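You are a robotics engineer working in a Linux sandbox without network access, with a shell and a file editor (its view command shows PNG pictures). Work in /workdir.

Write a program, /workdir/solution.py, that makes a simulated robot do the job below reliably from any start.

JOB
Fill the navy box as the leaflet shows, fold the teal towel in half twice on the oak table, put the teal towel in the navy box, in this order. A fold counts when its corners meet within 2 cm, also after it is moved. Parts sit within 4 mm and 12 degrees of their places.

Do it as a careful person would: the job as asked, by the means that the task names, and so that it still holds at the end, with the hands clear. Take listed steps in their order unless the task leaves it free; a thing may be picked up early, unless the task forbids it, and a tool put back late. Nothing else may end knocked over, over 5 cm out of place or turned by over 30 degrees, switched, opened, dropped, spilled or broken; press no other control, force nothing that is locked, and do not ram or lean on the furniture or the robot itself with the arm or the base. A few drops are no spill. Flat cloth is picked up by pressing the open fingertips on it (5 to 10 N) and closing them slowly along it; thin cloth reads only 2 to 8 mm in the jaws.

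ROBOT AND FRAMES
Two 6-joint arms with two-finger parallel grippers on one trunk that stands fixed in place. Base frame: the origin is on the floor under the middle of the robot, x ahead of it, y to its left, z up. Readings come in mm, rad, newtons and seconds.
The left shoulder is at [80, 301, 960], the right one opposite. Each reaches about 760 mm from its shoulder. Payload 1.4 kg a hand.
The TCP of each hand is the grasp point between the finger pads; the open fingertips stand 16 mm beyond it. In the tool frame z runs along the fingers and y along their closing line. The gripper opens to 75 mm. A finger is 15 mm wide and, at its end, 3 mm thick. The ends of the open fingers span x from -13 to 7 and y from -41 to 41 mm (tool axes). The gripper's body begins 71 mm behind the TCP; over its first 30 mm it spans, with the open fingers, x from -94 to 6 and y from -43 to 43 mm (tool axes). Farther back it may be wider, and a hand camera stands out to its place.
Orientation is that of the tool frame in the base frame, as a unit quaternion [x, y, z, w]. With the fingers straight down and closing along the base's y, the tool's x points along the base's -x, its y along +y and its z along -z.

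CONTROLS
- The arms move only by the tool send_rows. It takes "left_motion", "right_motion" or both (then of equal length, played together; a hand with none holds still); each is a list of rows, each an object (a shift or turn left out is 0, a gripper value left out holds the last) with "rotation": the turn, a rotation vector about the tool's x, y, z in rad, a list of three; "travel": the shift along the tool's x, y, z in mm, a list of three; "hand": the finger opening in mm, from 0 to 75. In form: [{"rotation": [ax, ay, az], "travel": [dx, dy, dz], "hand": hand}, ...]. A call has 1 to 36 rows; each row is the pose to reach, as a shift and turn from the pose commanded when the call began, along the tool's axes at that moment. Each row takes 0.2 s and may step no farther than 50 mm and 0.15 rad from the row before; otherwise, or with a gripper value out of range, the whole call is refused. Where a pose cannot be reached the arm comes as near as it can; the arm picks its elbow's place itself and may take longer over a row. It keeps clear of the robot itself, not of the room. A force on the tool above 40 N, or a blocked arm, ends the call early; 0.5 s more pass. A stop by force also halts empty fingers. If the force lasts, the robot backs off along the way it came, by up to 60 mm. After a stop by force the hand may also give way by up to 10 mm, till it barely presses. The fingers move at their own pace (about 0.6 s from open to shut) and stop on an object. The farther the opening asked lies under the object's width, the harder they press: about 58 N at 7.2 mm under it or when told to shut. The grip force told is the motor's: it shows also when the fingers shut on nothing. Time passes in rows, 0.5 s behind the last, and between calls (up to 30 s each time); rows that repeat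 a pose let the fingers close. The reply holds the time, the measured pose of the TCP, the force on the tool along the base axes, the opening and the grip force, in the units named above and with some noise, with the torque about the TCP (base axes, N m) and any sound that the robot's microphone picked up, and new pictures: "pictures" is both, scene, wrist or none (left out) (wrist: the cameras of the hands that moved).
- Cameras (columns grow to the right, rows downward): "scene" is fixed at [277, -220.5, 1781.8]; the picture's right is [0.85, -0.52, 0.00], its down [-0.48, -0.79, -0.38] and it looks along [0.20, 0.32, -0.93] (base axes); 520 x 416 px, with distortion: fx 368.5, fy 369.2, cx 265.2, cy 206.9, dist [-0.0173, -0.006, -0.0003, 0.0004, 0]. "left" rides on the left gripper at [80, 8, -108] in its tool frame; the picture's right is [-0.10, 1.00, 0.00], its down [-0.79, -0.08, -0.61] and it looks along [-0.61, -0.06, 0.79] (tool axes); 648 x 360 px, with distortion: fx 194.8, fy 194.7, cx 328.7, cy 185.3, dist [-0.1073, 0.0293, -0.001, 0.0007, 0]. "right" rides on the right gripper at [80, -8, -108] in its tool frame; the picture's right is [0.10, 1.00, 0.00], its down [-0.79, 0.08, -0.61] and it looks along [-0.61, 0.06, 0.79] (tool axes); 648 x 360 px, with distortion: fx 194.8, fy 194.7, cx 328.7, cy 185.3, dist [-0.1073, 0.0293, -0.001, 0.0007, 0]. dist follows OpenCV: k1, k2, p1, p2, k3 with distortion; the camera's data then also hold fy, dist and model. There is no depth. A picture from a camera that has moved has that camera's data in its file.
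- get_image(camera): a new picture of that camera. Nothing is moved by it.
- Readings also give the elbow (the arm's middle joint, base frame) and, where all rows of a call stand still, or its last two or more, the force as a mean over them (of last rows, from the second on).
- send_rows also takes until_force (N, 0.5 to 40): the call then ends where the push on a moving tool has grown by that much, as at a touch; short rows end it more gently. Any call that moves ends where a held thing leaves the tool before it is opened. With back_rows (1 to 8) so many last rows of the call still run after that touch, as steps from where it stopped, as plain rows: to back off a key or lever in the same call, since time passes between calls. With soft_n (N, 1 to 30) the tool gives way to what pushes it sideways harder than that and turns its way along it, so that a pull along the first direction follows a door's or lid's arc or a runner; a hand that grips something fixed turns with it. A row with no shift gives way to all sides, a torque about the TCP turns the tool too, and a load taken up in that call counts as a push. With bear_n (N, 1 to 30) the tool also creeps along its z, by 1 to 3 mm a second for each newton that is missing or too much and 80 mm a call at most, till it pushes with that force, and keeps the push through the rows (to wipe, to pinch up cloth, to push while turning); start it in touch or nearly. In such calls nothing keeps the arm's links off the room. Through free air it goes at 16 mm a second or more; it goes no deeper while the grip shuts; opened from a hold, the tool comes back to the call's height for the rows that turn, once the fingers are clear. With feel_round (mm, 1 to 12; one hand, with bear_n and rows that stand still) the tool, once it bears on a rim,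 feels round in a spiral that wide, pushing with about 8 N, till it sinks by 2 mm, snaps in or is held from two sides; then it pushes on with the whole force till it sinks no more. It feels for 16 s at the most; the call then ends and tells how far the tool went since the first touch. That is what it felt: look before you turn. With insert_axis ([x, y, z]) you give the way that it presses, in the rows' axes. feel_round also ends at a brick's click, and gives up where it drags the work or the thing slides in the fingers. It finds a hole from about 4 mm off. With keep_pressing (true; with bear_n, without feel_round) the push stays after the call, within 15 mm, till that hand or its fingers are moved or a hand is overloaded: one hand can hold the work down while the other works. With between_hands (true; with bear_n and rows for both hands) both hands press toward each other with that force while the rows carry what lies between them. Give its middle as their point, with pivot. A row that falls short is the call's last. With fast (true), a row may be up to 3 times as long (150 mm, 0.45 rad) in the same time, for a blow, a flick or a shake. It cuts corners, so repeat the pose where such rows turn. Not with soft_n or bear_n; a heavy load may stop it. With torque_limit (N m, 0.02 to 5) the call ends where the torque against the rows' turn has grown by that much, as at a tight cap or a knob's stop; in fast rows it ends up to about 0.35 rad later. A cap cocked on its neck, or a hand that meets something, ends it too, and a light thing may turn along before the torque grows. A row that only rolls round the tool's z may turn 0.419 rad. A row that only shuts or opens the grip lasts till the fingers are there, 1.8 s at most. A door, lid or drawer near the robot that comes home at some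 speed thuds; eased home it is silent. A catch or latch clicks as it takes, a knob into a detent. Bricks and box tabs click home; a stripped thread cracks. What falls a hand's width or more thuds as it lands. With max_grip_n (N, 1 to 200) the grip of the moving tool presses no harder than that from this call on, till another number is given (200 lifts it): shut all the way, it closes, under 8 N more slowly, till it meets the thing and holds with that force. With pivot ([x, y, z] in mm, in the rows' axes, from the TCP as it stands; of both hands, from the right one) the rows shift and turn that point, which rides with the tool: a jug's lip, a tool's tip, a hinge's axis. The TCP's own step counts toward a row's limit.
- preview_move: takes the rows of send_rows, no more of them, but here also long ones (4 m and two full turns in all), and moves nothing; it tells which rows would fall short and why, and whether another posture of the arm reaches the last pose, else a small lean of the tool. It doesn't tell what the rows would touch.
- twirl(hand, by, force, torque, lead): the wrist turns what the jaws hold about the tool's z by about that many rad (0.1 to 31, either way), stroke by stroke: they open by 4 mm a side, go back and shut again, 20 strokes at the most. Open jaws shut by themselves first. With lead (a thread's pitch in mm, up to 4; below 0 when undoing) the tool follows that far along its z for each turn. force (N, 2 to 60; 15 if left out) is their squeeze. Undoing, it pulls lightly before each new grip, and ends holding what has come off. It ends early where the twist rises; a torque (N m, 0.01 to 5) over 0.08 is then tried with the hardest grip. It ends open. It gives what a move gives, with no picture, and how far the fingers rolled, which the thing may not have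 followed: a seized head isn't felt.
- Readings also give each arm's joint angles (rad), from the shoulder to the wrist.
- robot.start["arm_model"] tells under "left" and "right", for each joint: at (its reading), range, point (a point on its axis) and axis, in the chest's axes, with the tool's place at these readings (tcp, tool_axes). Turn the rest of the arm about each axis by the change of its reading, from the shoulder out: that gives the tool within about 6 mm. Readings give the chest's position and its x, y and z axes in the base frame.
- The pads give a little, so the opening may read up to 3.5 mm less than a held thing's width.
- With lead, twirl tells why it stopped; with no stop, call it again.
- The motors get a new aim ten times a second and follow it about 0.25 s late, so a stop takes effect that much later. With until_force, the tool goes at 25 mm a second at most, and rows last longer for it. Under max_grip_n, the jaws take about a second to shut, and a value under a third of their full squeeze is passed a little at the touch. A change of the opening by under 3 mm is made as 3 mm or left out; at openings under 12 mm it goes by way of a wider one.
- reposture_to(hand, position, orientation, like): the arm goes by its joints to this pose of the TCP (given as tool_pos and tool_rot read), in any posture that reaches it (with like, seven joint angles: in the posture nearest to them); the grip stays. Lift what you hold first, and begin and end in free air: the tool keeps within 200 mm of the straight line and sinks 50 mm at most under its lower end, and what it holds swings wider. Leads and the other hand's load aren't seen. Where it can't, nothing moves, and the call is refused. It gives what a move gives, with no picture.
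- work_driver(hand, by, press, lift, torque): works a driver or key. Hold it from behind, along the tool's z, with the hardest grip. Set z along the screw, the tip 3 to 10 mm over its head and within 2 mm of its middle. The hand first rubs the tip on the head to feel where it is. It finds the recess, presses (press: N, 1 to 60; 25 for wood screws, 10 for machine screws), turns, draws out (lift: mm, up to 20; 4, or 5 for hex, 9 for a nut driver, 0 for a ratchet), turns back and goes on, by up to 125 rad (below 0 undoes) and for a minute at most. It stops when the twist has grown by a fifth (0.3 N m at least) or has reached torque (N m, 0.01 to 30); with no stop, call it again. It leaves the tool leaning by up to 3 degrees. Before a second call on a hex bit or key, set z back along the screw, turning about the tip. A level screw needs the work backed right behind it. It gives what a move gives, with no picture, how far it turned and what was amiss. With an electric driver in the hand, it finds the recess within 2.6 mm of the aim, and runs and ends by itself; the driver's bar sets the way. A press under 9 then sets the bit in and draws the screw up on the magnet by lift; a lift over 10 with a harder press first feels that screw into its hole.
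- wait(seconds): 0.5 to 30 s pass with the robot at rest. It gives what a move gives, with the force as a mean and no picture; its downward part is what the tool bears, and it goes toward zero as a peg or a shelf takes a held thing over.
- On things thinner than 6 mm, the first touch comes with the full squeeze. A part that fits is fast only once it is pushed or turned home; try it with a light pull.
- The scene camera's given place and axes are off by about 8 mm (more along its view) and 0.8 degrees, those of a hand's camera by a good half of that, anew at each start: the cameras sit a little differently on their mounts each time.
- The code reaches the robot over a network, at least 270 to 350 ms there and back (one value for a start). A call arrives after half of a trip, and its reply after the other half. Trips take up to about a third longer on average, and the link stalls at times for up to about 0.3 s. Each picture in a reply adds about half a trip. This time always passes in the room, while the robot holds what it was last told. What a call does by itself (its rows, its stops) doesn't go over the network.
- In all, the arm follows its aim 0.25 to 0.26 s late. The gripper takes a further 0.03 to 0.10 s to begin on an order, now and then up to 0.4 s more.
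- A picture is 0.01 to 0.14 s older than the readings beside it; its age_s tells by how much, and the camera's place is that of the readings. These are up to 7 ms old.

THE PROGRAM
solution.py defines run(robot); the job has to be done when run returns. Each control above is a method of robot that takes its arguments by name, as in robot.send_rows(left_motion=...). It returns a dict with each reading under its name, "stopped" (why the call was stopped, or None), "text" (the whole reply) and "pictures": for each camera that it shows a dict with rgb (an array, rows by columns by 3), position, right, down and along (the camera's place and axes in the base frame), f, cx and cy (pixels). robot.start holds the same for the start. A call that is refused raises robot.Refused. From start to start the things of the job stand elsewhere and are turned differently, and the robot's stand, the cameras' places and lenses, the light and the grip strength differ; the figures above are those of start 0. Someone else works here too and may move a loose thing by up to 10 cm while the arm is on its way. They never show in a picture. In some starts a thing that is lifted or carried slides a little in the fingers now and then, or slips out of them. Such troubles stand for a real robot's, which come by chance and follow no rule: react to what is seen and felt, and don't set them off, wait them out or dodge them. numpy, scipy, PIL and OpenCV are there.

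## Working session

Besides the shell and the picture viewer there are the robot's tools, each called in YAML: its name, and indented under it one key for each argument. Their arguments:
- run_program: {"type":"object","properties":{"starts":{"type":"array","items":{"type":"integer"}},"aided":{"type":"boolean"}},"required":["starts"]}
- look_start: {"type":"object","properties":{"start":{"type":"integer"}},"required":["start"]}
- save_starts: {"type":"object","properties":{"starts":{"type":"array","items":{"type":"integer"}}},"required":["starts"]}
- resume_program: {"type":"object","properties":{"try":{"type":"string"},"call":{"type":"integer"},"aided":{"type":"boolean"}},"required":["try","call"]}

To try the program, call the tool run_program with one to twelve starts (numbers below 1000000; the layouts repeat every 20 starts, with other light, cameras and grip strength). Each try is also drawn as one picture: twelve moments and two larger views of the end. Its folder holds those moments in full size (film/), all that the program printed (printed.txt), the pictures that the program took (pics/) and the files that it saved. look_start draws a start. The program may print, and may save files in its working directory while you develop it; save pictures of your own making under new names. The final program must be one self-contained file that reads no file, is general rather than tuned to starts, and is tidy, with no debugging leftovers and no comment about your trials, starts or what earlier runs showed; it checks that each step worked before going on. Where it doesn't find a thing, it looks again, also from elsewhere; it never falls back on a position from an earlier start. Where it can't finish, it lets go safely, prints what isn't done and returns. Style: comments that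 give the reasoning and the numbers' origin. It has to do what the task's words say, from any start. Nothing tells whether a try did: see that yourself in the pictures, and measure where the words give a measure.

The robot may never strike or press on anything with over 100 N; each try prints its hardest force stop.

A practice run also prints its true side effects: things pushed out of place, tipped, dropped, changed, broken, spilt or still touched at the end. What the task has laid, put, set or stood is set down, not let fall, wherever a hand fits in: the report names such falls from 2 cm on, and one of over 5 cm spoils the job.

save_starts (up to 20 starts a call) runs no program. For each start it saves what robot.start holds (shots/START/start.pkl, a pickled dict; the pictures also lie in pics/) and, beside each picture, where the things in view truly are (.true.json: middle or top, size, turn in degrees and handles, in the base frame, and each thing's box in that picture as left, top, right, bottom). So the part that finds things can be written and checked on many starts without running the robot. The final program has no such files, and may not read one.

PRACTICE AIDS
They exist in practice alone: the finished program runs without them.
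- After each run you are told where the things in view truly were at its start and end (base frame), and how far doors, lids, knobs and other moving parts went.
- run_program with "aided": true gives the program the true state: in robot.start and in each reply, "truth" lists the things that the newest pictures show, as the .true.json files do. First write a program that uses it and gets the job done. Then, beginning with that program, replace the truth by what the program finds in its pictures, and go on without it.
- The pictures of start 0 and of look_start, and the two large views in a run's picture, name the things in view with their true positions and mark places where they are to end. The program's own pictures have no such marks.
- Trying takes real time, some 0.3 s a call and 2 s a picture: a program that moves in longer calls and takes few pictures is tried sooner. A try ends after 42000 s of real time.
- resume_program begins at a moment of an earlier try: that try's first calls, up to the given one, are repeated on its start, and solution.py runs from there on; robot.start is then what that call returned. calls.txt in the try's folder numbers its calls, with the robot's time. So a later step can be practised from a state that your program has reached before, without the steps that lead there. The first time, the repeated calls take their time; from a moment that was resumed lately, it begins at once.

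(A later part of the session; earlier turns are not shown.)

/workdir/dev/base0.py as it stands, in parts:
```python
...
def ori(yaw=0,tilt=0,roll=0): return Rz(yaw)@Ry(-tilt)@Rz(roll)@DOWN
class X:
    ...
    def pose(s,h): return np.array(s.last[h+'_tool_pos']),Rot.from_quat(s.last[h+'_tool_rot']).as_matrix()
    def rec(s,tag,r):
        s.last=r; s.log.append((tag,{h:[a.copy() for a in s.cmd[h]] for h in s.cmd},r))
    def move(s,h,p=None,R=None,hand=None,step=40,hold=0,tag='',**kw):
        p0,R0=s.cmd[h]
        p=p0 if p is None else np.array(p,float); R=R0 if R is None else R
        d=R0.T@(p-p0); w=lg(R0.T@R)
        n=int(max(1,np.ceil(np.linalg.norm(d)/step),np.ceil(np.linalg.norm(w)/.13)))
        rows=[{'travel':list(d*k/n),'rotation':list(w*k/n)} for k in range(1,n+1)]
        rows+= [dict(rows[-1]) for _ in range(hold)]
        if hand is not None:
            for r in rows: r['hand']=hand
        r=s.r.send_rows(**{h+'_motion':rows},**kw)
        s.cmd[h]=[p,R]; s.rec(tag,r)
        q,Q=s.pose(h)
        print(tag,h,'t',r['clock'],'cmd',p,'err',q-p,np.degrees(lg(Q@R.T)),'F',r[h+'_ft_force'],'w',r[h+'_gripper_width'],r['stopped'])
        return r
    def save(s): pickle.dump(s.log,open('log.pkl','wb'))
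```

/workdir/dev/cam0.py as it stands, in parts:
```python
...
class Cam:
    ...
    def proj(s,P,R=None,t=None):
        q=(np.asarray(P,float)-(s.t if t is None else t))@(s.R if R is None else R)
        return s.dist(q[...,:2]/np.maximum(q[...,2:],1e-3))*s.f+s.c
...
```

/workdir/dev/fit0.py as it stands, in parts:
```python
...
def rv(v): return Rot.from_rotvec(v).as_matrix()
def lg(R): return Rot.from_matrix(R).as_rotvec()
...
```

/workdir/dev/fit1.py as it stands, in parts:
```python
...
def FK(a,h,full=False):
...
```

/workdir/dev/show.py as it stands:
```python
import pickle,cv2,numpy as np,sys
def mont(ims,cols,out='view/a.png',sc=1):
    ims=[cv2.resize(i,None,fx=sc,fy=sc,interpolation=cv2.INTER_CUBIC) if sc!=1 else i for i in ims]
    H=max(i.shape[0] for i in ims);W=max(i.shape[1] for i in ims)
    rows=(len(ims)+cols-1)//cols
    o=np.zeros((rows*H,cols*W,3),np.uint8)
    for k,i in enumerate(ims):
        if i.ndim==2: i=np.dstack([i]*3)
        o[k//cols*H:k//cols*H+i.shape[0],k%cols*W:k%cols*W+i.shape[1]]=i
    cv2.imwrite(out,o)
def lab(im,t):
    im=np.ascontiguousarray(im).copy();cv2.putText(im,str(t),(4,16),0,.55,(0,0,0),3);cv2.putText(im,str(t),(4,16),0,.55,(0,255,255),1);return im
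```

```bash
cd /workdir; cat > dev/fit2.py <<'E'
from fit1 import *
A=pickle.load(open('dev/A.pkl','rb'))
def grav(q,h):
    p,R,J=FK(q,h,True)
    ms=[((J[1][0]+J[2][0])/2,1.47,1),((J[2][0]+J[3][0])/2,.98,2),(J[3][0],.47,3),(J[4][0],.37,4),(p-R[:,2]*110-R[:,0]*35,.9,5)]
    return np.array([sum(np.cross((c-J[j][0])/1000,[0,0,-9.81*m])@J[j][1] for c,m,l in ms if l>=j) for j in range(6)])
def pred(v,x,mode):
    q=np.array(v['q']);h=v['h']
    p0,R0=FK(q,h)
    dq=np.radians(x[:6])+np.radians(x[12:18])*v['g']*('g' in mode)
    p1,R1=FK(q+dq,h)
    D=R1@R0.T;Rt=D@v['tR'];pt=v['tp']+p1-p0
    if 'b' in mode:
        B=rv(np.radians([x[18],x[19],0]));o=np.array([60,300 if h=='left' else -300,919]);Rt=B@Rt;pt=o+B@(pt-o)+x[20:23];D=B@D
    Rc=D@v['R0']@rv(np.radians(x[6:9]));tc=pt+D@(v['t0']-v['tp'])+Rt@x[9:12]
    return Rc,tc
if __name__=='__main__':
  for run,V in A.items():
    V=[v for v in V if v['tag']=='R' and len(v['uv'])>80]
    for v in V: v['g']=grav(v['q'],v['h'])
    for mode in ['','g','b','gb']:
        def res(x):
            o=[x[:6]/3,x[6:9]/.4,x[9:12]/4,x[12:18]/1,x[18:20]/1,x[20:23]/5]
            for v in V:
                R,t=pred(v,x,mode)
                o.append(((v['c'].proj(v['P'],R,t)-v['uv'])*v['n']).sum(1)/1)
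            return np.concatenate(o)
        s=least_squares(res,np.zeros(23),loss='soft_l1');x=s.x
        print(run,mode,'rms px',np.sqrt(np.mean(s.fun[23:]**2)).round(2),'off',x[:6],'cam',x[6:12],'g',x[12:18],'b',x[18:])
        if mode in('g',):
            for v in V:
                R,t=pred(v,x,mode);D=v['c'].R@R.T;a=R@v['R0'].T@(v['tp']-v['t0'])
                if run=='003_start8': print('    ',np.degrees(lg(D)),v['c'].t+D@a-t-a)
E
python3 dev/fit2.py
```

```text
003_start3  rms px 2.35 off [ 0.3   3.2  -3.48  3.25 -1.52 -0.89] cam [ 0.69 -0.55 -0.06  0.05  1.42 -8.98] g [0. 0. 0. 0. 0. 0.] b [0. 0. 0. 0. 0.]
003_start3 g rms px 1.58 off [ 0.33 11.12 -1.61  9.53 -1.43 -1.11] cam [-1.22 -0.25  0.02  8.59 -1.    2.72] g [ 0.   -0.5  -1.72  2.79 -3.34  0.04] b [0. 0. 0. 0. 0.]
003_start3 b rms px 0.61 off [ 0.2   1.3   0.34  2.68 -1.36 -1.13] cam [-0.55  0.16  0.23  3.09 -2.37 -2.41] g [ 0.  0.  0. -0. -0.  0.] b [-0.02 -0.85 16.95  1.56 -1.87]
003_start3 gb rms px 0.53 off [ 0.14 -1.19  1.87  3.31 -1.29 -1.04] cam [-0.38  0.08  0.23  2.83 -2.04  2.52] g [ 0.    0.1  -0.24  1.1   1.44 -0.07] b [-0.22 -0.41 18.95  2.41 -2.17]
003_start8  rms px 3.71 off [-1.41  5.44 -5.02  4.87  0.29 -2.42] cam [  1.57   0.2    0.41  -6.28  -1.35 -20.22] g [0. 0. 0. 0. 0. 0.] b [0. 0. 0. 0. 0.]
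003_start8 g rms px 2.55 off [-1.22 16.59 -7.   10.16  0.22 -2.7 ] cam [ -1.48   0.06   0.3    7.59  -2.41 -12.71] g [ -0.    -0.88  -0.89   0.18 -11.33  -0.  ] b [0. 0. 0. 0. 0.]
     [-0.51 -1.56 -0.01] [-3.2   0.87 -8.09]
     [-0.41 -1.34  0.08] [-0.93  0.39 -3.15]
     [-0.01 -1.23  0.18] [-1.53 -9.38 -5.27]
     [-0.91 -1.8   0.27] [ 1.71 11.41 -4.49]
     [-0.7  -1.39  0.23] [ 0.21  9.04 -3.99]
     [-0.35 -3.55 -0.03] [-6.07  1.24 -2.35]
     [ 3.23 -4.46 -0.46] [ -9.86 -10.69  -2.99]
     [-0.5  -2.41  0.28] [-1.52  1.25 -4.56]
     [-0.26 -2.7   0.1 ] [-3.48 -0.76 -4.74]
     [ 0.69 -4.14  0.19] [-7.86 -0.89 -3.58]
     [-3.05 -4.64  0.57] [-9.24  5.16 -2.33]
     [ 0.13 -2.74  0.05] [-3.77  0.42 -1.19]
     [-0.79 -4.12  0.16] [ -4.57  -0.47 -13.12]
003_start8 b rms px 0.5 off [-0.35  1.73  0.66  4.47  0.68 -3.49] cam [ -0.23  -0.26  -0.02  -0.99  -1.47 -11.18] g [ 0.  0.  0. -0. -0.  0.] b [-0.27 -1.39 26.1  -3.8  -5.3 ]
003_start8 gb rms px 0.44 off [-0.36 -1.83  1.94  4.08  0.74 -3.48] cam [  0.01  -0.2    0.04  -2.04  -1.72 -10.17] g [-0.    0.12  0.05  0.24 -0.21 -0.03] b [-0.53 -0.05 30.25 -3.18 -4.26]
003_start12  rms px 0.65 off [-0.17 -0.23  0.6  -1.46  0.01 -1.17] cam [-0.36  0.01 -0.11  0.44  5.16 -2.24] g [0. 0. 0. 0. 0. 0.] b [0. 0. 0. 0. 0.]
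003_start12 g rms px 0.51 off [-0.19 -2.33  1.47 -1.68  0.06 -1.09] cam [ 0.07 -0.12 -0.21 -1.2   5.84 -0.38] g [ 0.    0.15 -0.05  0.73  0.77 -0.16] b [0. 0. 0. 0. 0.]
003_start12 b rms px 0.55 off [-0.06  0.51  0.15 -1.62  0.08 -1.1 ] cam [-0.29 -0.14 -0.12  0.47  5.77 -2.49] g [ 0. -0.  0.  0. -0. -0.] b [-0.2  -0.2  -2.28 -0.77  1.69]
003_start12 gb rms px 0.45 off [-0.12 -2.4   1.86 -1.    0.12 -1.07] cam [-0.02 -0.15 -0.16 -0.59  5.86 -0.34] g [-0.    0.13 -0.24  0.94  0.59 -0.1 ] b [-0.41  0.18 -0.5   0.24 -1.62]
```

```bash
cd /workdir; sed -i "s/        print(tag,h,'t'/        print(file=open('out.txt','a'),*(tag,h,'t'/; s/r\['stopped'\])\$/r['stopped']))/" dev/base0.py; cat dev/base0.py - > solution.py <<'E'
def tw(r):
    for t in r['truth']:
        if 'towel' in t['name']: return np.array(t['own_corners']),t
def run(robot):
    x=X(robot)
    x.move('right',[300,-300,950],ori(),tag='r0',hand=75)
    x.move('left',[300,300,950],ori(),tag='l0',pictures='scene')
    x.move('right',[330,-20,900],ori(90,0,0),tag='r1',hand=20)
    x.move('left',[330,130,900],ori(-90,20,0),tag='l1',hand=75,pictures='wrist')
    x.move('right',[330,-20,900],ori(0,0,0),tag='r1',hand=20)
    x.move('left',[330,80,880],ori(-90,50,0),tag='l2',hand=75,pictures='wrist',hold=2)
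    x.move('left',[330,50,870],ori(-90,65,0),tag='l3',hand=75,pictures='both',hold=2)
    x.move('left',[300,300,950],ori(),tag='l0')
    x.move('right',[300,-300,950],ori(),tag='r0',hand=75,pictures='scene')
    C,t=tw(x.last)
    p=C[0]+[25,-45,0]
    t0=time.time()
    x.move('left',[p[0],p[1],785],ori(),tag='above',hand=50,hold=2,pictures='wrist')
    r=x.move('left',[p[0],p[1],740],tag='down',step=5,until_force=4,pictures='wrist');print(r['text'][:400])
    r=x.move('left',tag='bear',hold=5,bear_n=7,pictures='wrist');print(r['text'][:400])
    r=robot.send_rows(left_motion=[{'hand':float(w)} for w in list(np.linspace(50,0,14))+[0,0,0]],bear_n=7,pictures='wrist');x.rec('shut',r);print(r['text'][:400])
    x.cmd['left'][0]=x.pose('left')[0]
    x.move('left',x.cmd['left'][0]+[0,0,30],tag='lift',step=10,pictures='both')
    x.move('left',x.cmd['left'][0]+[60,-60,70],tag='lift',step=20,pictures='both')
    print(tw(x.last),time.time()-t0)
    x.save()
E
```

```text
(no output)
```

run_program:
  starts: [12]
  aided: true

```text
start 12: the program ran to its end; ended at 43 s after 15 calls; force stops 0; side effects: none; picture: runs/004_start12/film.png
truly, at the start (base frame, mm): white gift ball middle [381.0, 582.0, 761.0], turned -11.0 degrees; yellow gift ball middle [665.0, 368.0, 761.0], turned -10.0 degrees; pink gift ball middle [597.0, 580.0, 761.0], turned -14.0 degrees; orange golf tee middle [309.0, 384.0, 781.0], turned -95.0 degrees; orange golf tee middle [345.0, 382.0, 781.0], turned -95.0 degrees; orange golf tee middle [381.0, 379.0, 781.0], turned -95.0 degrees; orange golf tee middle [416.0, 376.0, 781.0], turned -95.0 degrees; silver pitch repairer middle [464.0, 371.0, 782.0], turned -95.0 degrees; red ball marker middle [514.0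, 367.0, 766.0], turned -95.0 degrees; teal towel middle [470.0, 98.0, 743.0], its own corners [[326.0, 296.0, 743.0], [327.0, -85.0, 743.0], [605.0, -95.0, 743.0], [604.0, 286.0, 745.0]], 100% lying open; oak table top [590.0, 100.0, 740.0], turned -90.0 degrees; navy box top [511.0, -235.0, 746.0], turned -90.0 degrees; wooden stock block middle [418.0, 413.0, 751.0], turned -95.0 degrees; navy box middle [450.0, -235.0, 757.0], turned -90.0 degrees
truly, at the end (base frame, mm): white gift ball middle [381.0, 582.0, 761.0], turned -11.0 degrees; yellow gift ball middle [665.0, 368.0, 761.0], turned -10.0 degrees; pink gift ball middle [597.0, 580.0, 761.0], turned -14.0 degrees; orange golf tee middle [309.0, 384.0, 781.0], turned -95.0 degrees; orange golf tee middle [345.0, 382.0, 781.0], turned -95.0 degrees; orange golf tee middle [381.0, 379.0, 781.0], turned -95.0 degrees; orange golf tee middle [416.0, 376.0, 781.0], turned -95.0 degrees; silver pitch repairer middle [464.0, 371.0, 782.0], turned -95.0 degrees; red ball marker middle [514.0, 367.0, 766.0], turned -95.0 degrees; teal towel middle [465.0, 106.0, 743.0], its own corners [[327.0, 309.0, 743.0], [317.0, -67.0, 743.0], [595.0, -90.0, 743.0], [601.0, 290.0, 745.0]], 100% lying open; oak table top [590.0, 100.0, 740.0], turned -90.0 degrees; navy box top [511.0, -235.0, 746.0], turned -90.0 degrees; wooden stock block middle [418.0, 413.0, 751.0], turned -95.0 degrees; navy box middle [450.0, -235.0, 757.0], turned -90.0 degrees; leaflet middle [770.0, 118.0, 873.0], turned -90.0 degrees
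clock: 27.6
left_tool_pos: [310.0, 285.3, 756.3]
left_tool_rot: [-0.125, 0.992, 0.021, -0.018]
left_ft_force: [-0.2, 0.3, 2.6]
left_ft_torque: [-0.02, 0.01, 0.01]
left_gripper_width: 50.2
left_finger_force: 0.0
left_joint angles: [0.033, 0.496, 0.0, 2.215, 0.473, 1.606, 0.283]
left_elbow: [204.8, 295.0, 1192.1]
right_tool_pos: [433.9, -32.6, 919.5]
right_tool_rot: [-0.704, 0.71, 0.0, 0.004]
right_
clock: 29.8
left_tool_pos: [310.3, 285.7, 755.2]
left_tool_rot: [-0.124, 0.992, 0.02, -0.017]
left_ft_force: [-1.6, 0.4, 8.1]
left_mean force: [-0.53, 0.24, 6.41]
left_ft_torque: [-0.15, -0.08, 0.02]
left_gripper_width: 49.8
left_finger_force: 0.1
left_joint angles: [0.031, 0.499, 0.0, 2.215, 0.468, 1.606, 0.281]
left_elbow: [206.0, 295.2, 1191.9]
right_tool_pos: [434.0, -32.7, 919.5]
right_tool_r
clock: 39.1
left_tool_pos: [312.2, 281.4, 754.3]
left_tool_rot: [-0.123, 0.992, 0.007, -0.018]
left_ft_force: [0.1, -1.3, 8.0]
left_mean force: [0.49, -0.7, 8.3]
left_ft_torque: [0.02, -0.02, -0.01]
left_gripper_width: 0.0
left_finger_force: 2.9
left_joint angles: [0.031, 0.506, 0.0, 2.208, 0.466, 1.58, 0.279]
left_elbow: [208.1, 295.0, 1191.1]
right_tool_pos: [434.0, -32.7, 919.5]
right_tool_rot:
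(array([[327., 309., 743.],
       [317., -67., 743.],
       [595., -90., 743.],
       [601., 290., 745.]]), {'name': 'teal towel', 'centre': [465.0, 106.0, 743.0], 'corners': [[595.0, -90.0, 743.0], [601.0, 290.0, 745.0], [327.0, 309.0, 743.0], [317.0, -67.0, 743.0]], 'top_z': 747.0, 'own_corners': [[327.0, 309.0, 743.0], [317.0, -67.0, 743.0], [595.0, -90.0, 743.0], [601.0, 290.0, 745.0]], 'lies_open': 1.0}) 32.888124227523804
```

```bash
cd /workdir; cut -c1-230 runs/004_start12/out.txt; python3 - <<'E'
import sys;sys.path.insert(0,'dev')
from show import *
L=pickle.load(open('runs/004_start12/log.pkl','rb'))
for t,c,r in L:
    ex=[l for l in r['text'].split('\n') if not any(l.startswith(k) for k in ['clock','left_','right_','chest'])]
    print(t,ex)
ims=[lab(p['rgb'][:360,:,::-1],t) for t,c,r in L for k,p in r['pictures'].items() if k!='scene' or t=='l3']
mont(ims[:9],3,'view/a.png')
E
```

```text
r0 right t 2.5 cmd [ 300. -300.  950.] err [ 0.6 -0.5  0.2] [-0.8   0.    0.23] F [-0.8, 0.3, 0.2] w 74.9 None
l0 left t 4.7 cmd [300. 300. 950.] err [-2.2  1.4  1.1] [-0.11  0.    0.11] F [-1.5, -0.4, -0.6] w 74.9 None
r1 right t 8.2 cmd [330. -20. 900.] err [-0.1 -1.3  1.6] [ 0.    0.   -0.65] F [-1.8, -2.1, -0.5] w 19.8 None
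l1 left t 11.4 cmd [330. 130. 900.] err [-4.3 28.6  9.2] [ 2.83  2.25 15.12] F [-1.6, 1.1, -0.6] w 74.9 None
r1 right t 12.6 cmd [330. -20. 900.] err [ 0.  -0.8  1.6] [ 0.13 -0.13 89.35] F [-1.3, -0.7, 0.4] w 19.8 None
l2 left t 14.8 cmd [330.  80. 880.] err [ 6.9 29.8  6.4] [ 2.85  2.38 14.13] F [-0.1, 0.1, -0.2] w 74.9 None
l3 left t 16.8 cmd [330.  50. 870.] err [15.3 31.2  7.4] [ 2.82  1.68 14.44] F [-1.2, -0.3, 0.0] w 74.9 None
l0 left t 20.9 cmd [300. 300. 950.] err [-44.4  10.6  17.6] [ 2.07  2.41 13.66] F [-0.5, 0.1, -0.8] w 74.9 None
r0 right t 22.5 cmd [ 300. -300.  950.] err [133.2 267.1 -27.3] [-0.13 -0.51 89.51] F [-2.0, -0.5, 0.1] w 74.5 None
above left t 24.9 cmd [351. 251. 785.] err [-40.3  33.3  15.4] [ 2.41  2.07 14.25] F [-0.6, 0.3, 0.3] w 50.2 None
down left t 27.6 cmd [351. 251. 740.] err [-41.   34.3  16.3] [ 2.41  2.07 14.36] F [-0.2, 0.3, 2.6] w 50.2 None
bear left t 29.8 cmd [351. 251. 740.] err [-40.7  34.7  15.2] [ 2.3   1.95 14.25] F [-1.6, 0.4, 8.1] w 49.8 None
lift left t 40.7 cmd [312.2 281.4 784.3] err [ -5.3   2.5 -11.5] [ 1.72  2.87 14.13] F [-0.5, -0.8, -1.1] w 0.0 stopped in row 3 (left hand): the held thing left the tool; the commanded pose is now the measured one
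lift left t 43.0 cmd [372.2 221.4 854.3] err [ 10.8  18.3 -15.5] [ 1.84  2.64 14.02] F [-2.2, 0.6, 0.7] w 0.0 None
r0 ["right joints allow a turn about the tool's z of: [2.094, -2.094]"]
l0 ["left joints allow a turn about the tool's z of: [2.094, -2.094]"]
r1 ["right joints allow a turn about the tool's z of: [2.793, -1.396]"]
l1 ['left hand out of reach, approached as far as the arm can: row 12 (row 12: the arm would meet the other arm; short by 15.0 mm and 0.14 rad)', "left joints allow a turn about the tool's z of: [0.0, -3.142]"]
r1 ['right hand out of reach, approached as far as the arm can: row 1 (row 1: the arm would meet the other arm; short by 0.0 mm and 0.105 rad)', "right joints allow a turn about the tool's z of: [0.0, -1.396]"]
l2 ["left joints allow a turn about the tool's z of: [1.222, -2.967]"]
l3 ["left joints allow a turn about the tool's z of: [1.396, -2.793]"]
l0 ["left joints allow a turn about the tool's z of: [2.443, -1.92]"]
r0 ['right hand out of reach, approached as far as the arm can: row 4 (row 4: joint 4 at its end (1 is at the shoulder); short by 36.0 mm and 0.0 rad)', "right joints allow a turn about the tool's z of: [0.0, -1.047]"]
above ["left joints allow a turn about the tool's z of: [2.443, -1.745]"]
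down ["left joints allow a turn about the tool's z of: [2.443, -1.745]"]
bear ["left joints allow a turn about the tool's z of: [2.443, -1.745]"]
shut ["left joints allow a turn about the tool's z of: [2.443, -1.745]"]
lift ["left joints allow a turn about the tool's z of: [2.443, -1.745]", 'stopped in row 3 (left hand): the held thing left the tool; the commanded pose is now the measured one']
lift ["left joints allow a turn about the tool's z of: [2.618, -1.571]"]
```

View /workdir/view/a.png

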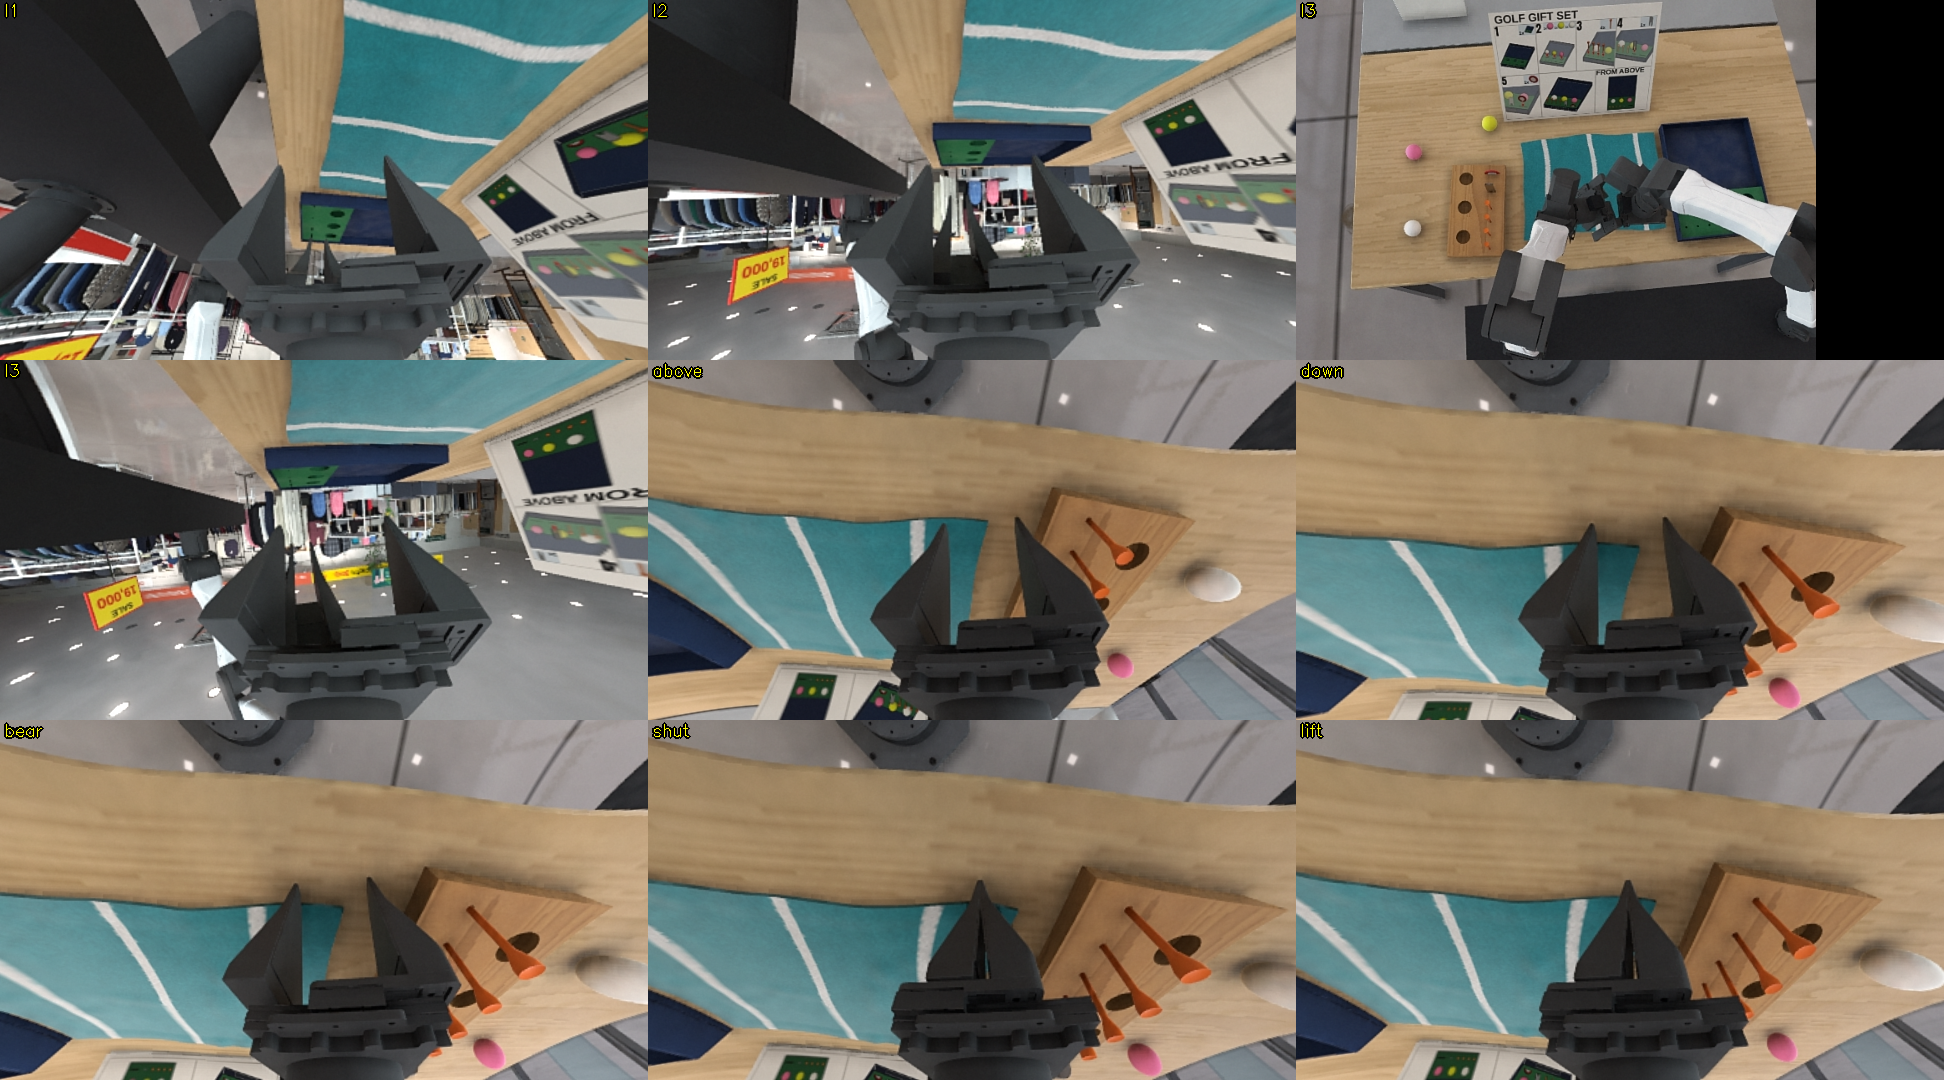

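```bash
cd /workdir
cat > dev/col.py <<'E'
from fit0 import *
import json
rows=[];tips=[]
for s in range(20):
    d=pickle.load(open(f'shots/{s}/start.pkl','rb'))
    T={}
    for c in ['scene','left','right']:
        for t in json.load(open(f'shots/{s}/pics/000_{c}.true.json'))['things']:
            if 'centre' in t: T[t['name']]=t
    tips+= [d['pictures'][h]['rgb'][135:215,255:410,::-1] for h in('left','right')]
    rows+=[cv2.resize(d['pictures'][h]['rgb'][:,:,::-1],None,fx=.49,fy=.49,interpolation=cv2.INTER_AREA) for h in('left','right')]
mont(rows[:36],6,'view/a.png')
E
python3 dev/col.py
```

```text
(no output)
```

View /workdir/view/a.png

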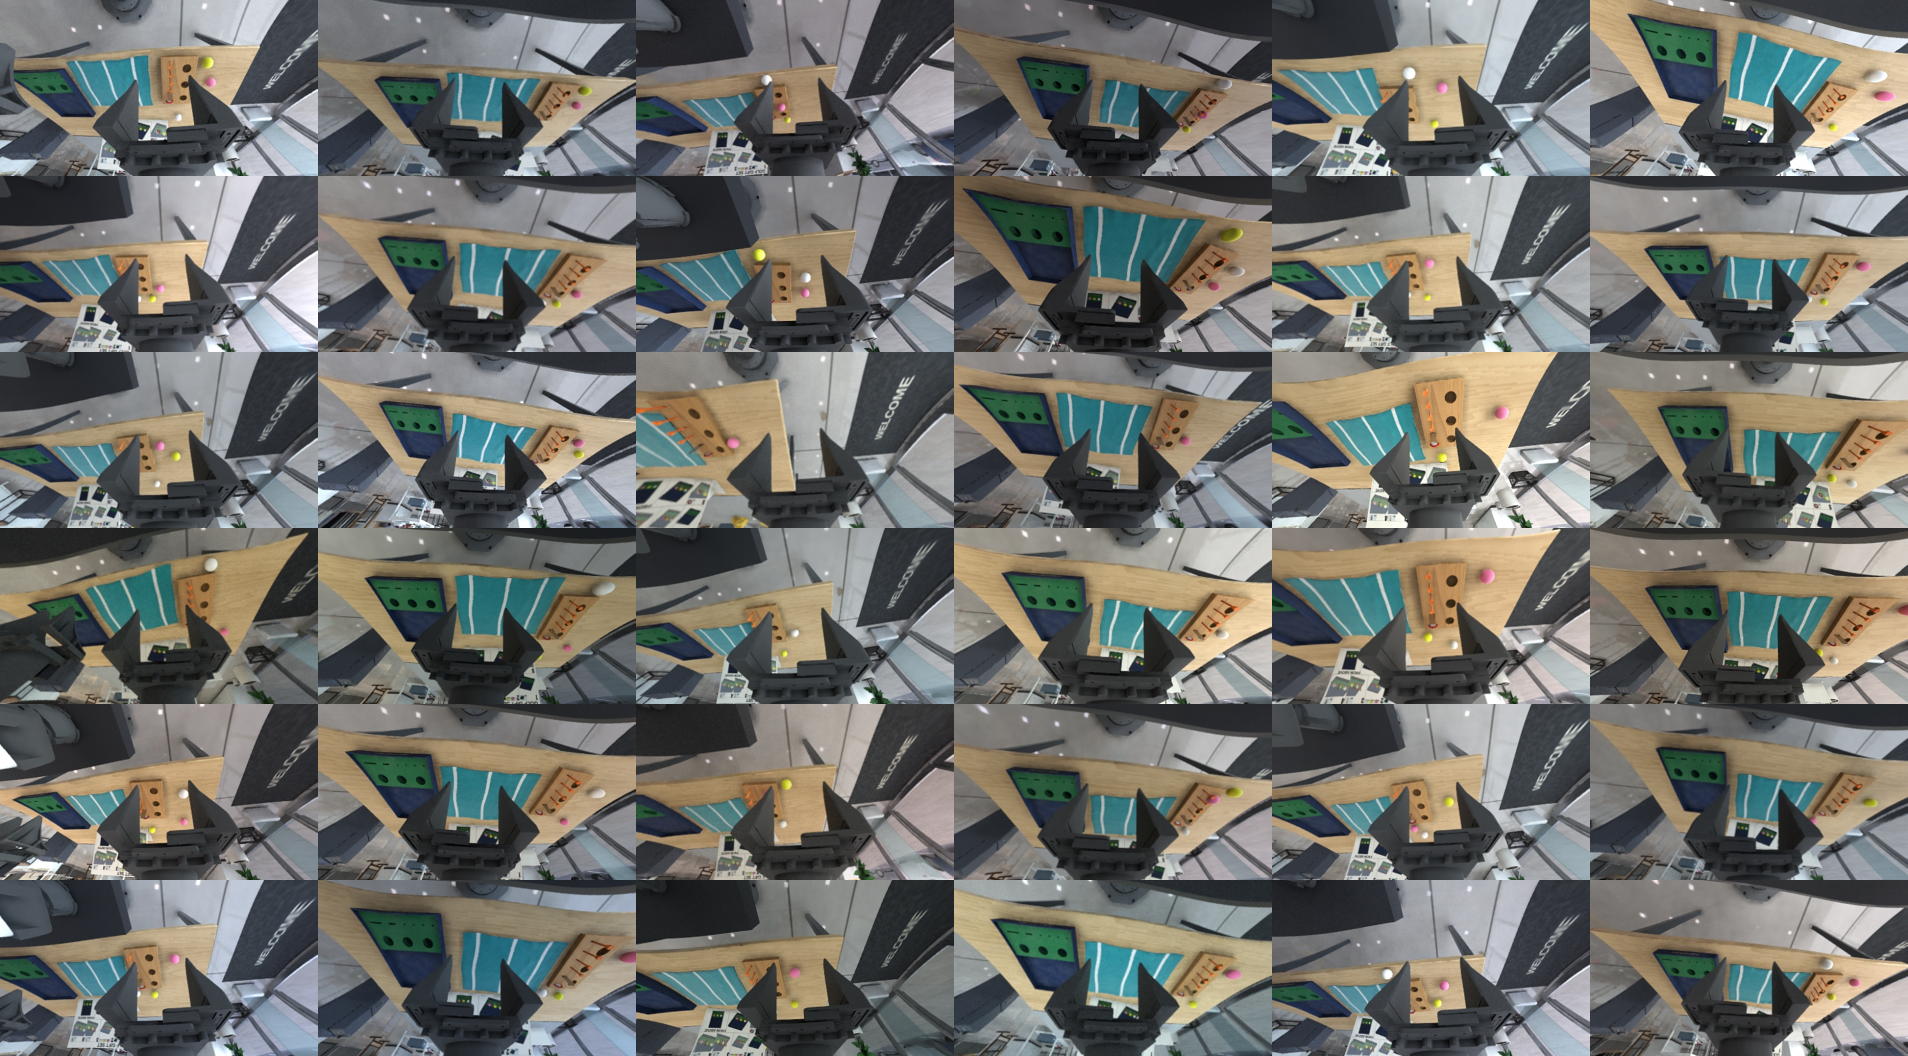

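```bash
cd /workdir; mkdir -p src; cat > src/10_geometry.py <<'E'


# ---------------------------------------------------------------- geometry

UP = np.array([0.0, 0.0, 1.0])


def unit(v):
    return np.asarray(v, float) / max(np.linalg.norm(v), 1e-9)


def norm(v):
    return float(np.linalg.norm(v))


def turn(vector):
    """Rotation matrix of a rotation vector."""
    return cv2.Rodrigues(np.asarray(vector, float))[0]


def turn_vector(R):
    return Rotation.from_matrix(R).as_rotvec()


def about_x(a):
    c, s = math.cos(a), math.sin(a)
    return np.array([[1, 0, 0], [0, c, -s], [0, s, c]])


def about_y(a):
    c, s = math.cos(a), math.sin(a)
    return np.array([[c, 0, s], [0, 1, 0], [-s, 0, c]])


def about_z(a):
    c, s = math.cos(a), math.sin(a)
    return np.array([[c, -s, 0], [s, c, 0], [0, 0, 1]])


def wrapped(a):
    return (a + math.pi) % (2 * math.pi) - math.pi


class Pose:
    """A place and an orientation; `@` chains poses or carries points (one to a row)."""

    def __init__(self, p=(0, 0, 0), R=None):
        self.p = np.array(p, float)
        self.R = np.eye(3) if R is None else np.array(R, float)

    def __matmul__(self, other):
        if isinstance(other, Pose):
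            return Pose(self.R @ other.p + self.p, self.R @ other.R)
        return np.asarray(other, float) @ self.R.T + self.p

    def inv(self):
        return Pose(-self.R.T @ self.p, self.R.T)

    def shifted(self, by):
        return Pose(self.p + by, self.R)

    def raised(self, by):
        return self.shifted(UP * by)

    def at_height(self, z):
        return self.raised(z - self.p[2])

    def nudged(self, twist):
        """Turned about its own origin by twist[:3] and shifted by twist[3:] (outer axes)."""
        return Pose(self.p + twist[3:], turn(twist[:3]) @ self.R)

    def twist_to(self, other):
        return np.r_[turn_vector(other.R @ self.R.T), other.p - self.p]

    def blend(self, other, share):
        return self.nudged(self.twist_to(other) * share)

    @property
    def yaw(self):
        return math.atan2(self.R[1, 0], self.R[0, 0])


FINGERS_DOWN = np.diag([-1.0, 1.0, -1.0])


def hand_axes(heading, lean=0.0):
    """Tool axes with the camera looking along `heading` and the fingers leaning that way.

    The closing line stays level, so both fingertips are equally high."""
    return about_z(heading) @ about_y(-lean) @ FINGERS_DOWN


# ---------------------------------------------------------------- kinematics

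# Link lengths and joint ranges are those of robot.start["arm_model"], with the joints
# counted as yaw, shoulder, elbow, wrist pitch, wrist yaw and roll.
SHOULDER = {"left": np.array([60.0, 300.0, 960.0]), "right": np.array([60.0, -300.0, 960.0])}
UPPER_ARM = 264.0
FOREARM = math.hypot(245.0, 60.0)
FOREARM_BEND = math.atan2(60.0, 245.0)
WRIST = 74.0
WRIST_TO_TCP = np.array([44.0, 0.0, 166.3])
# The elbow's lower end keeps it 0.3 rad short of straight, where it still has some stiffness.
JOINT_LOW = np.array([-2.55, -1.53, FOREARM_BEND + 0.3, -1.53, -1.53, -2.05])
JOINT_HIGH = np.array([2.55, 2.05, 3.05, 1.53, 1.53, 2.05])


def forward(side, q):
    """Tool pose at these joint angles, with a point on each joint's axis and the axis."""
    R0 = about_z(q[0])
    R1 = R0 @ about_y(q[1])
    R2 = R1 @ about_y(q[2] - math.pi / 2)
    R3 = R2 @ about_y(q[3] - math.pi / 2)
    R4 = R3 @ about_x(q[4])
    R = R4 @ about_z(q[5]) @ FINGERS_DOWN
    shoulder = SHOULDER[side] + R0[:, 0] * 20
    elbow = shoulder + R1[:, 2] * UPPER_ARM
    pitch = elbow + R2 @ [245.0, 0.0, 60.0]
    wrist = pitch - R3[:, 2] * WRIST
    points = np.array([SHOULDER[side], shoulder, elbow, pitch, wrist, wrist])
    axes = np.array([UP, R0[:, 1], R0[:, 1], R0[:, 1], R3[:, 0], R4[:, 2]])
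    return Pose(wrist + R @ WRIST_TO_TCP, R), points, axes


def inverse(side, pose):
    """Joint angles for a tool pose. Out of reach, the elbow comes out bent the wrong way."""
    wrist = pose.p - pose.R @ WRIST_TO_TCP - SHOULDER[side]
    yaw = math.atan2(wrist[1], wrist[0])
    M = about_z(-yaw) @ pose.R @ FINGERS_DOWN
    pitch = math.atan2(M[0, 2], M[2, 2])
    out = math.hypot(wrist[0], wrist[1]) + WRIST * math.sin(pitch) - 20
    up = wrist[2] + WRIST * math.cos(pitch)
    cosine = (out ** 2 + up ** 2 - UPPER_ARM ** 2 - FOREARM ** 2) / (2 * UPPER_ARM * FOREARM)
    bend = math.acos(max(cosine, -1.0)) if cosine <= 1 else -math.sqrt(2 * (cosine - 1))
    shoulder = math.atan2(out, up) - math.atan2(FOREARM * math.sin(bend),
                                                UPPER_ARM + FOREARM * math.cos(bend))
    elbow = bend + FOREARM_BEND
    return np.array([yaw, shoulder, elbow, pitch + math.pi - shoulder - elbow,
                     math.asin(np.clip(-M[1, 2], -1, 1)), math.atan2(M[1, 0], M[1, 1])])


def joint_slack(q):
    """How far (rad) the tightest joint is from its end; below zero the pose is out of reach."""
    return float(min((q - JOINT_LOW).min(), (JOINT_HIGH - q).min()))
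E
cat > src/00_head.py <<'E'
"""Fill the golf gift box as its leaflet shows, fold the towel twice and lay it in the box.

Lengths are in mm and angles in rad, in the robot's base frame.
"""
import math

import cv2
import numpy as np
from scipy import ndimage
from scipy.optimize import least_squares
from scipy.spatial.transform import Rotation
E
cat > dev/lib.py <<'E'
import glob,pickle,sys,json
for _f in sorted(glob.glob('/workdir/src/*.py')): exec(compile(open(_f).read(),_f,'exec'))
from show import mont,lab
np.set_printoptions(precision=2,suppress=True,linewidth=170)
E
cat > dev/fr.py <<'E'
from lib import *
for run in ['002_start0','003_start3','003_start8','003_start12']:
    L=pickle.load(open(f'runs/{run}/log.pkl','rb'))
    for h in ['left','right']:
        E=[];prev=None
        for t,c,r in L:
            if c is None: continue
            q=inverse(h,Pose(*c[h]));m=inverse(h,Pose(r[h+'_tool_pos'],Rotation.from_quat(r[h+'_tool_rot']).as_matrix()))
            if prev is not None and abs(q-prev).max()>1e-4:
                E.append(np.r_[(m-q)*1000,np.sign(q-prev)*(abs(q-prev)>.02)])
                if run=='002_start0' and t=='step' and len(E)>26: print('   ',(m-q)*1000,(q-prev)*1000)
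            prev=q
        E=np.array(E)
        print(run,h,'lag',np.array([np.polyfit(E[E[:,6+j]!=0,6+j],E[E[:,6+j]!=0,j],1) for j in range(6)]).T.ravel(),'sd',np.array([np.std(E[E[:,6+j]!=0,j]-np.polyval(np.polyfit(E[E[:,6+j]!=0,6+j],E[E[:,6+j]!=0,j],1),E[E[:,6+j]!=0,6+j])) for j in range(6)]))
E
python3 dev/fr.py 2>&1 | grep -v Warn
```

```text
002_start0 left lag [-3.57 -7.08 -4.04 -1.03  0.23 -4.72 -0.39  2.2  -1.47  1.54  0.86  0.78] sd [0.7  1.93 6.14 5.01 4.83 1.25]
    [ 5.98  4.24 -4.67  5.09 -3.21 -5.99] [-3.69 -0.89  1.53 -0.64  0.    3.69]
    [ 6.43  5.42 -4.89  4.12 -3.21 -6.44] [ 0.   -2.74 -2.07  4.81  0.    0.  ]
    [ 8.43  6.49 -3.56  1.72 -3.21 -4.43] [ 0.   -2.71 -2.11  4.82  0.    0.  ]
    [ 5.97 10.28 -2.04  0.34 -2.5  -3.98] [ 0.   -2.69 -2.14  4.83  0.    0.  ]
    [ 4.37  8.44 -0.67  0.82 -2.5  -4.38] [ 0.   -2.67 -2.18  4.84  0.    0.  ]
    [ 8.89  7.74  1.88 -0.66 -4.45 -4.91] [ 0.   -2.64 -2.21  4.85  0.    0.  ]
    [ 6.09  5.11  4.68 -7.1  -3.57 -4.09] [ 0.   -2.62 -2.25  4.87  0.    0.  ]
    [ 6.43  4.73 -0.09  0.01 -3.21 -4.44] [ 0.    2.62  2.25 -4.87  0.    0.  ]
    [ 6.29  0.95  0.13  1.61 -3.57 -4.29] [ 0.    2.64  2.21 -4.85  0.    0.  ]
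    [ 3.78 -0.93 -2.44  3.73 -1.97 -1.78] [ 0.    2.67  2.18 -4.84  0.    0.  ]
    [ 3.34 -3.78 -2.91  5.08 -2.32 -3.33] [ 0.    2.69  2.14 -4.83  0.    0.  ]
    [ 4.81 -6.77 -3.09  4.31 -3.04 -2.8 ] [ 0.    2.71  2.11 -4.82  0.    0.  ]
    [ 4.15 -3.52 -5.62  7.53 -2.32 -2.15] [ 0.    2.74  2.07 -4.81  0.    0.  ]
Traceback (most recent call last):
  File "/workdir/dev/fr.py", line 14, in <module>
    print(run,h,'lag',np.array([np.polyfit(E[E[:,6+j]!=0,6+j],E[E[:,6+j]!=0,j],1) for j in range(6)]).T.ravel(),'sd',np.array([np.std(E[E[:,6+j]!=0,j]-np.polyval(np.polyfit(E[E[:,6+j]!=0,6+j],E[E[:,6+j]!=0,j],1),E[E[:,6+j]!=0,6+j])) for j in range(6)]))
                                ~~~~~~~~~~^^^^^^^^^^^^^^^^^^^^^^^^^^^^^^^^^^^^^^^
TypeError: expected non-empty vector for x
```

```bash
cd /workdir; cat > dev/tips0.py <<'E'
from lib import *
ims=[]
for s,h in [(4,'left'),(8,'left'),(5,'right'),(13,'left')]:
    p=pickle.load(open(f'shots/{s}/start.pkl','rb'))['pictures'][h]
    print(p['f'],p['cx'],p['cy'],p['dist'])
    im=cv2.resize(p['rgb'][145:215,250:410,::-1],None,fx=6,fy=6,interpolation=cv2.INTER_CUBIC)
    for u in range(250,410,10): cv2.line(im,((u-250)*6+3,0),((u-250)*6+3,8),(0,0,255));cv2.putText(im,str(u),((u-250)*6-10,20),0,.4,(0,0,255))
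    for v in range(150,215,10): cv2.line(im,(0,(v-145)*6+3),(8,(v-145)*6+3),(0,0,255));cv2.putText(im,str(v),(10,(v-145)*6+8),0,.4,(0,0,255))
    ims.append(im)
mont(ims,2)
print({(round(p['f'],1),p['cx'],p['cy']) for s in range(20) for k,p in pickle.load(open(f'shots/{s}/start.pkl','rb'))['pictures'].items() if k!='scene'})
E
python3 dev/tips0.py
```

```text
194.8 328.7 185.3 [-0.11  0.03 -0.    0.    0.  ]
194.8 328.7 185.3 [-0.11  0.03 -0.    0.    0.  ]
194.8 328.7 185.3 [-0.11  0.03 -0.    0.    0.  ]
194.8 328.7 185.3 [-0.11  0.03 -0.    0.    0.  ]
{(194.8, 328.7, 185.3)}
```

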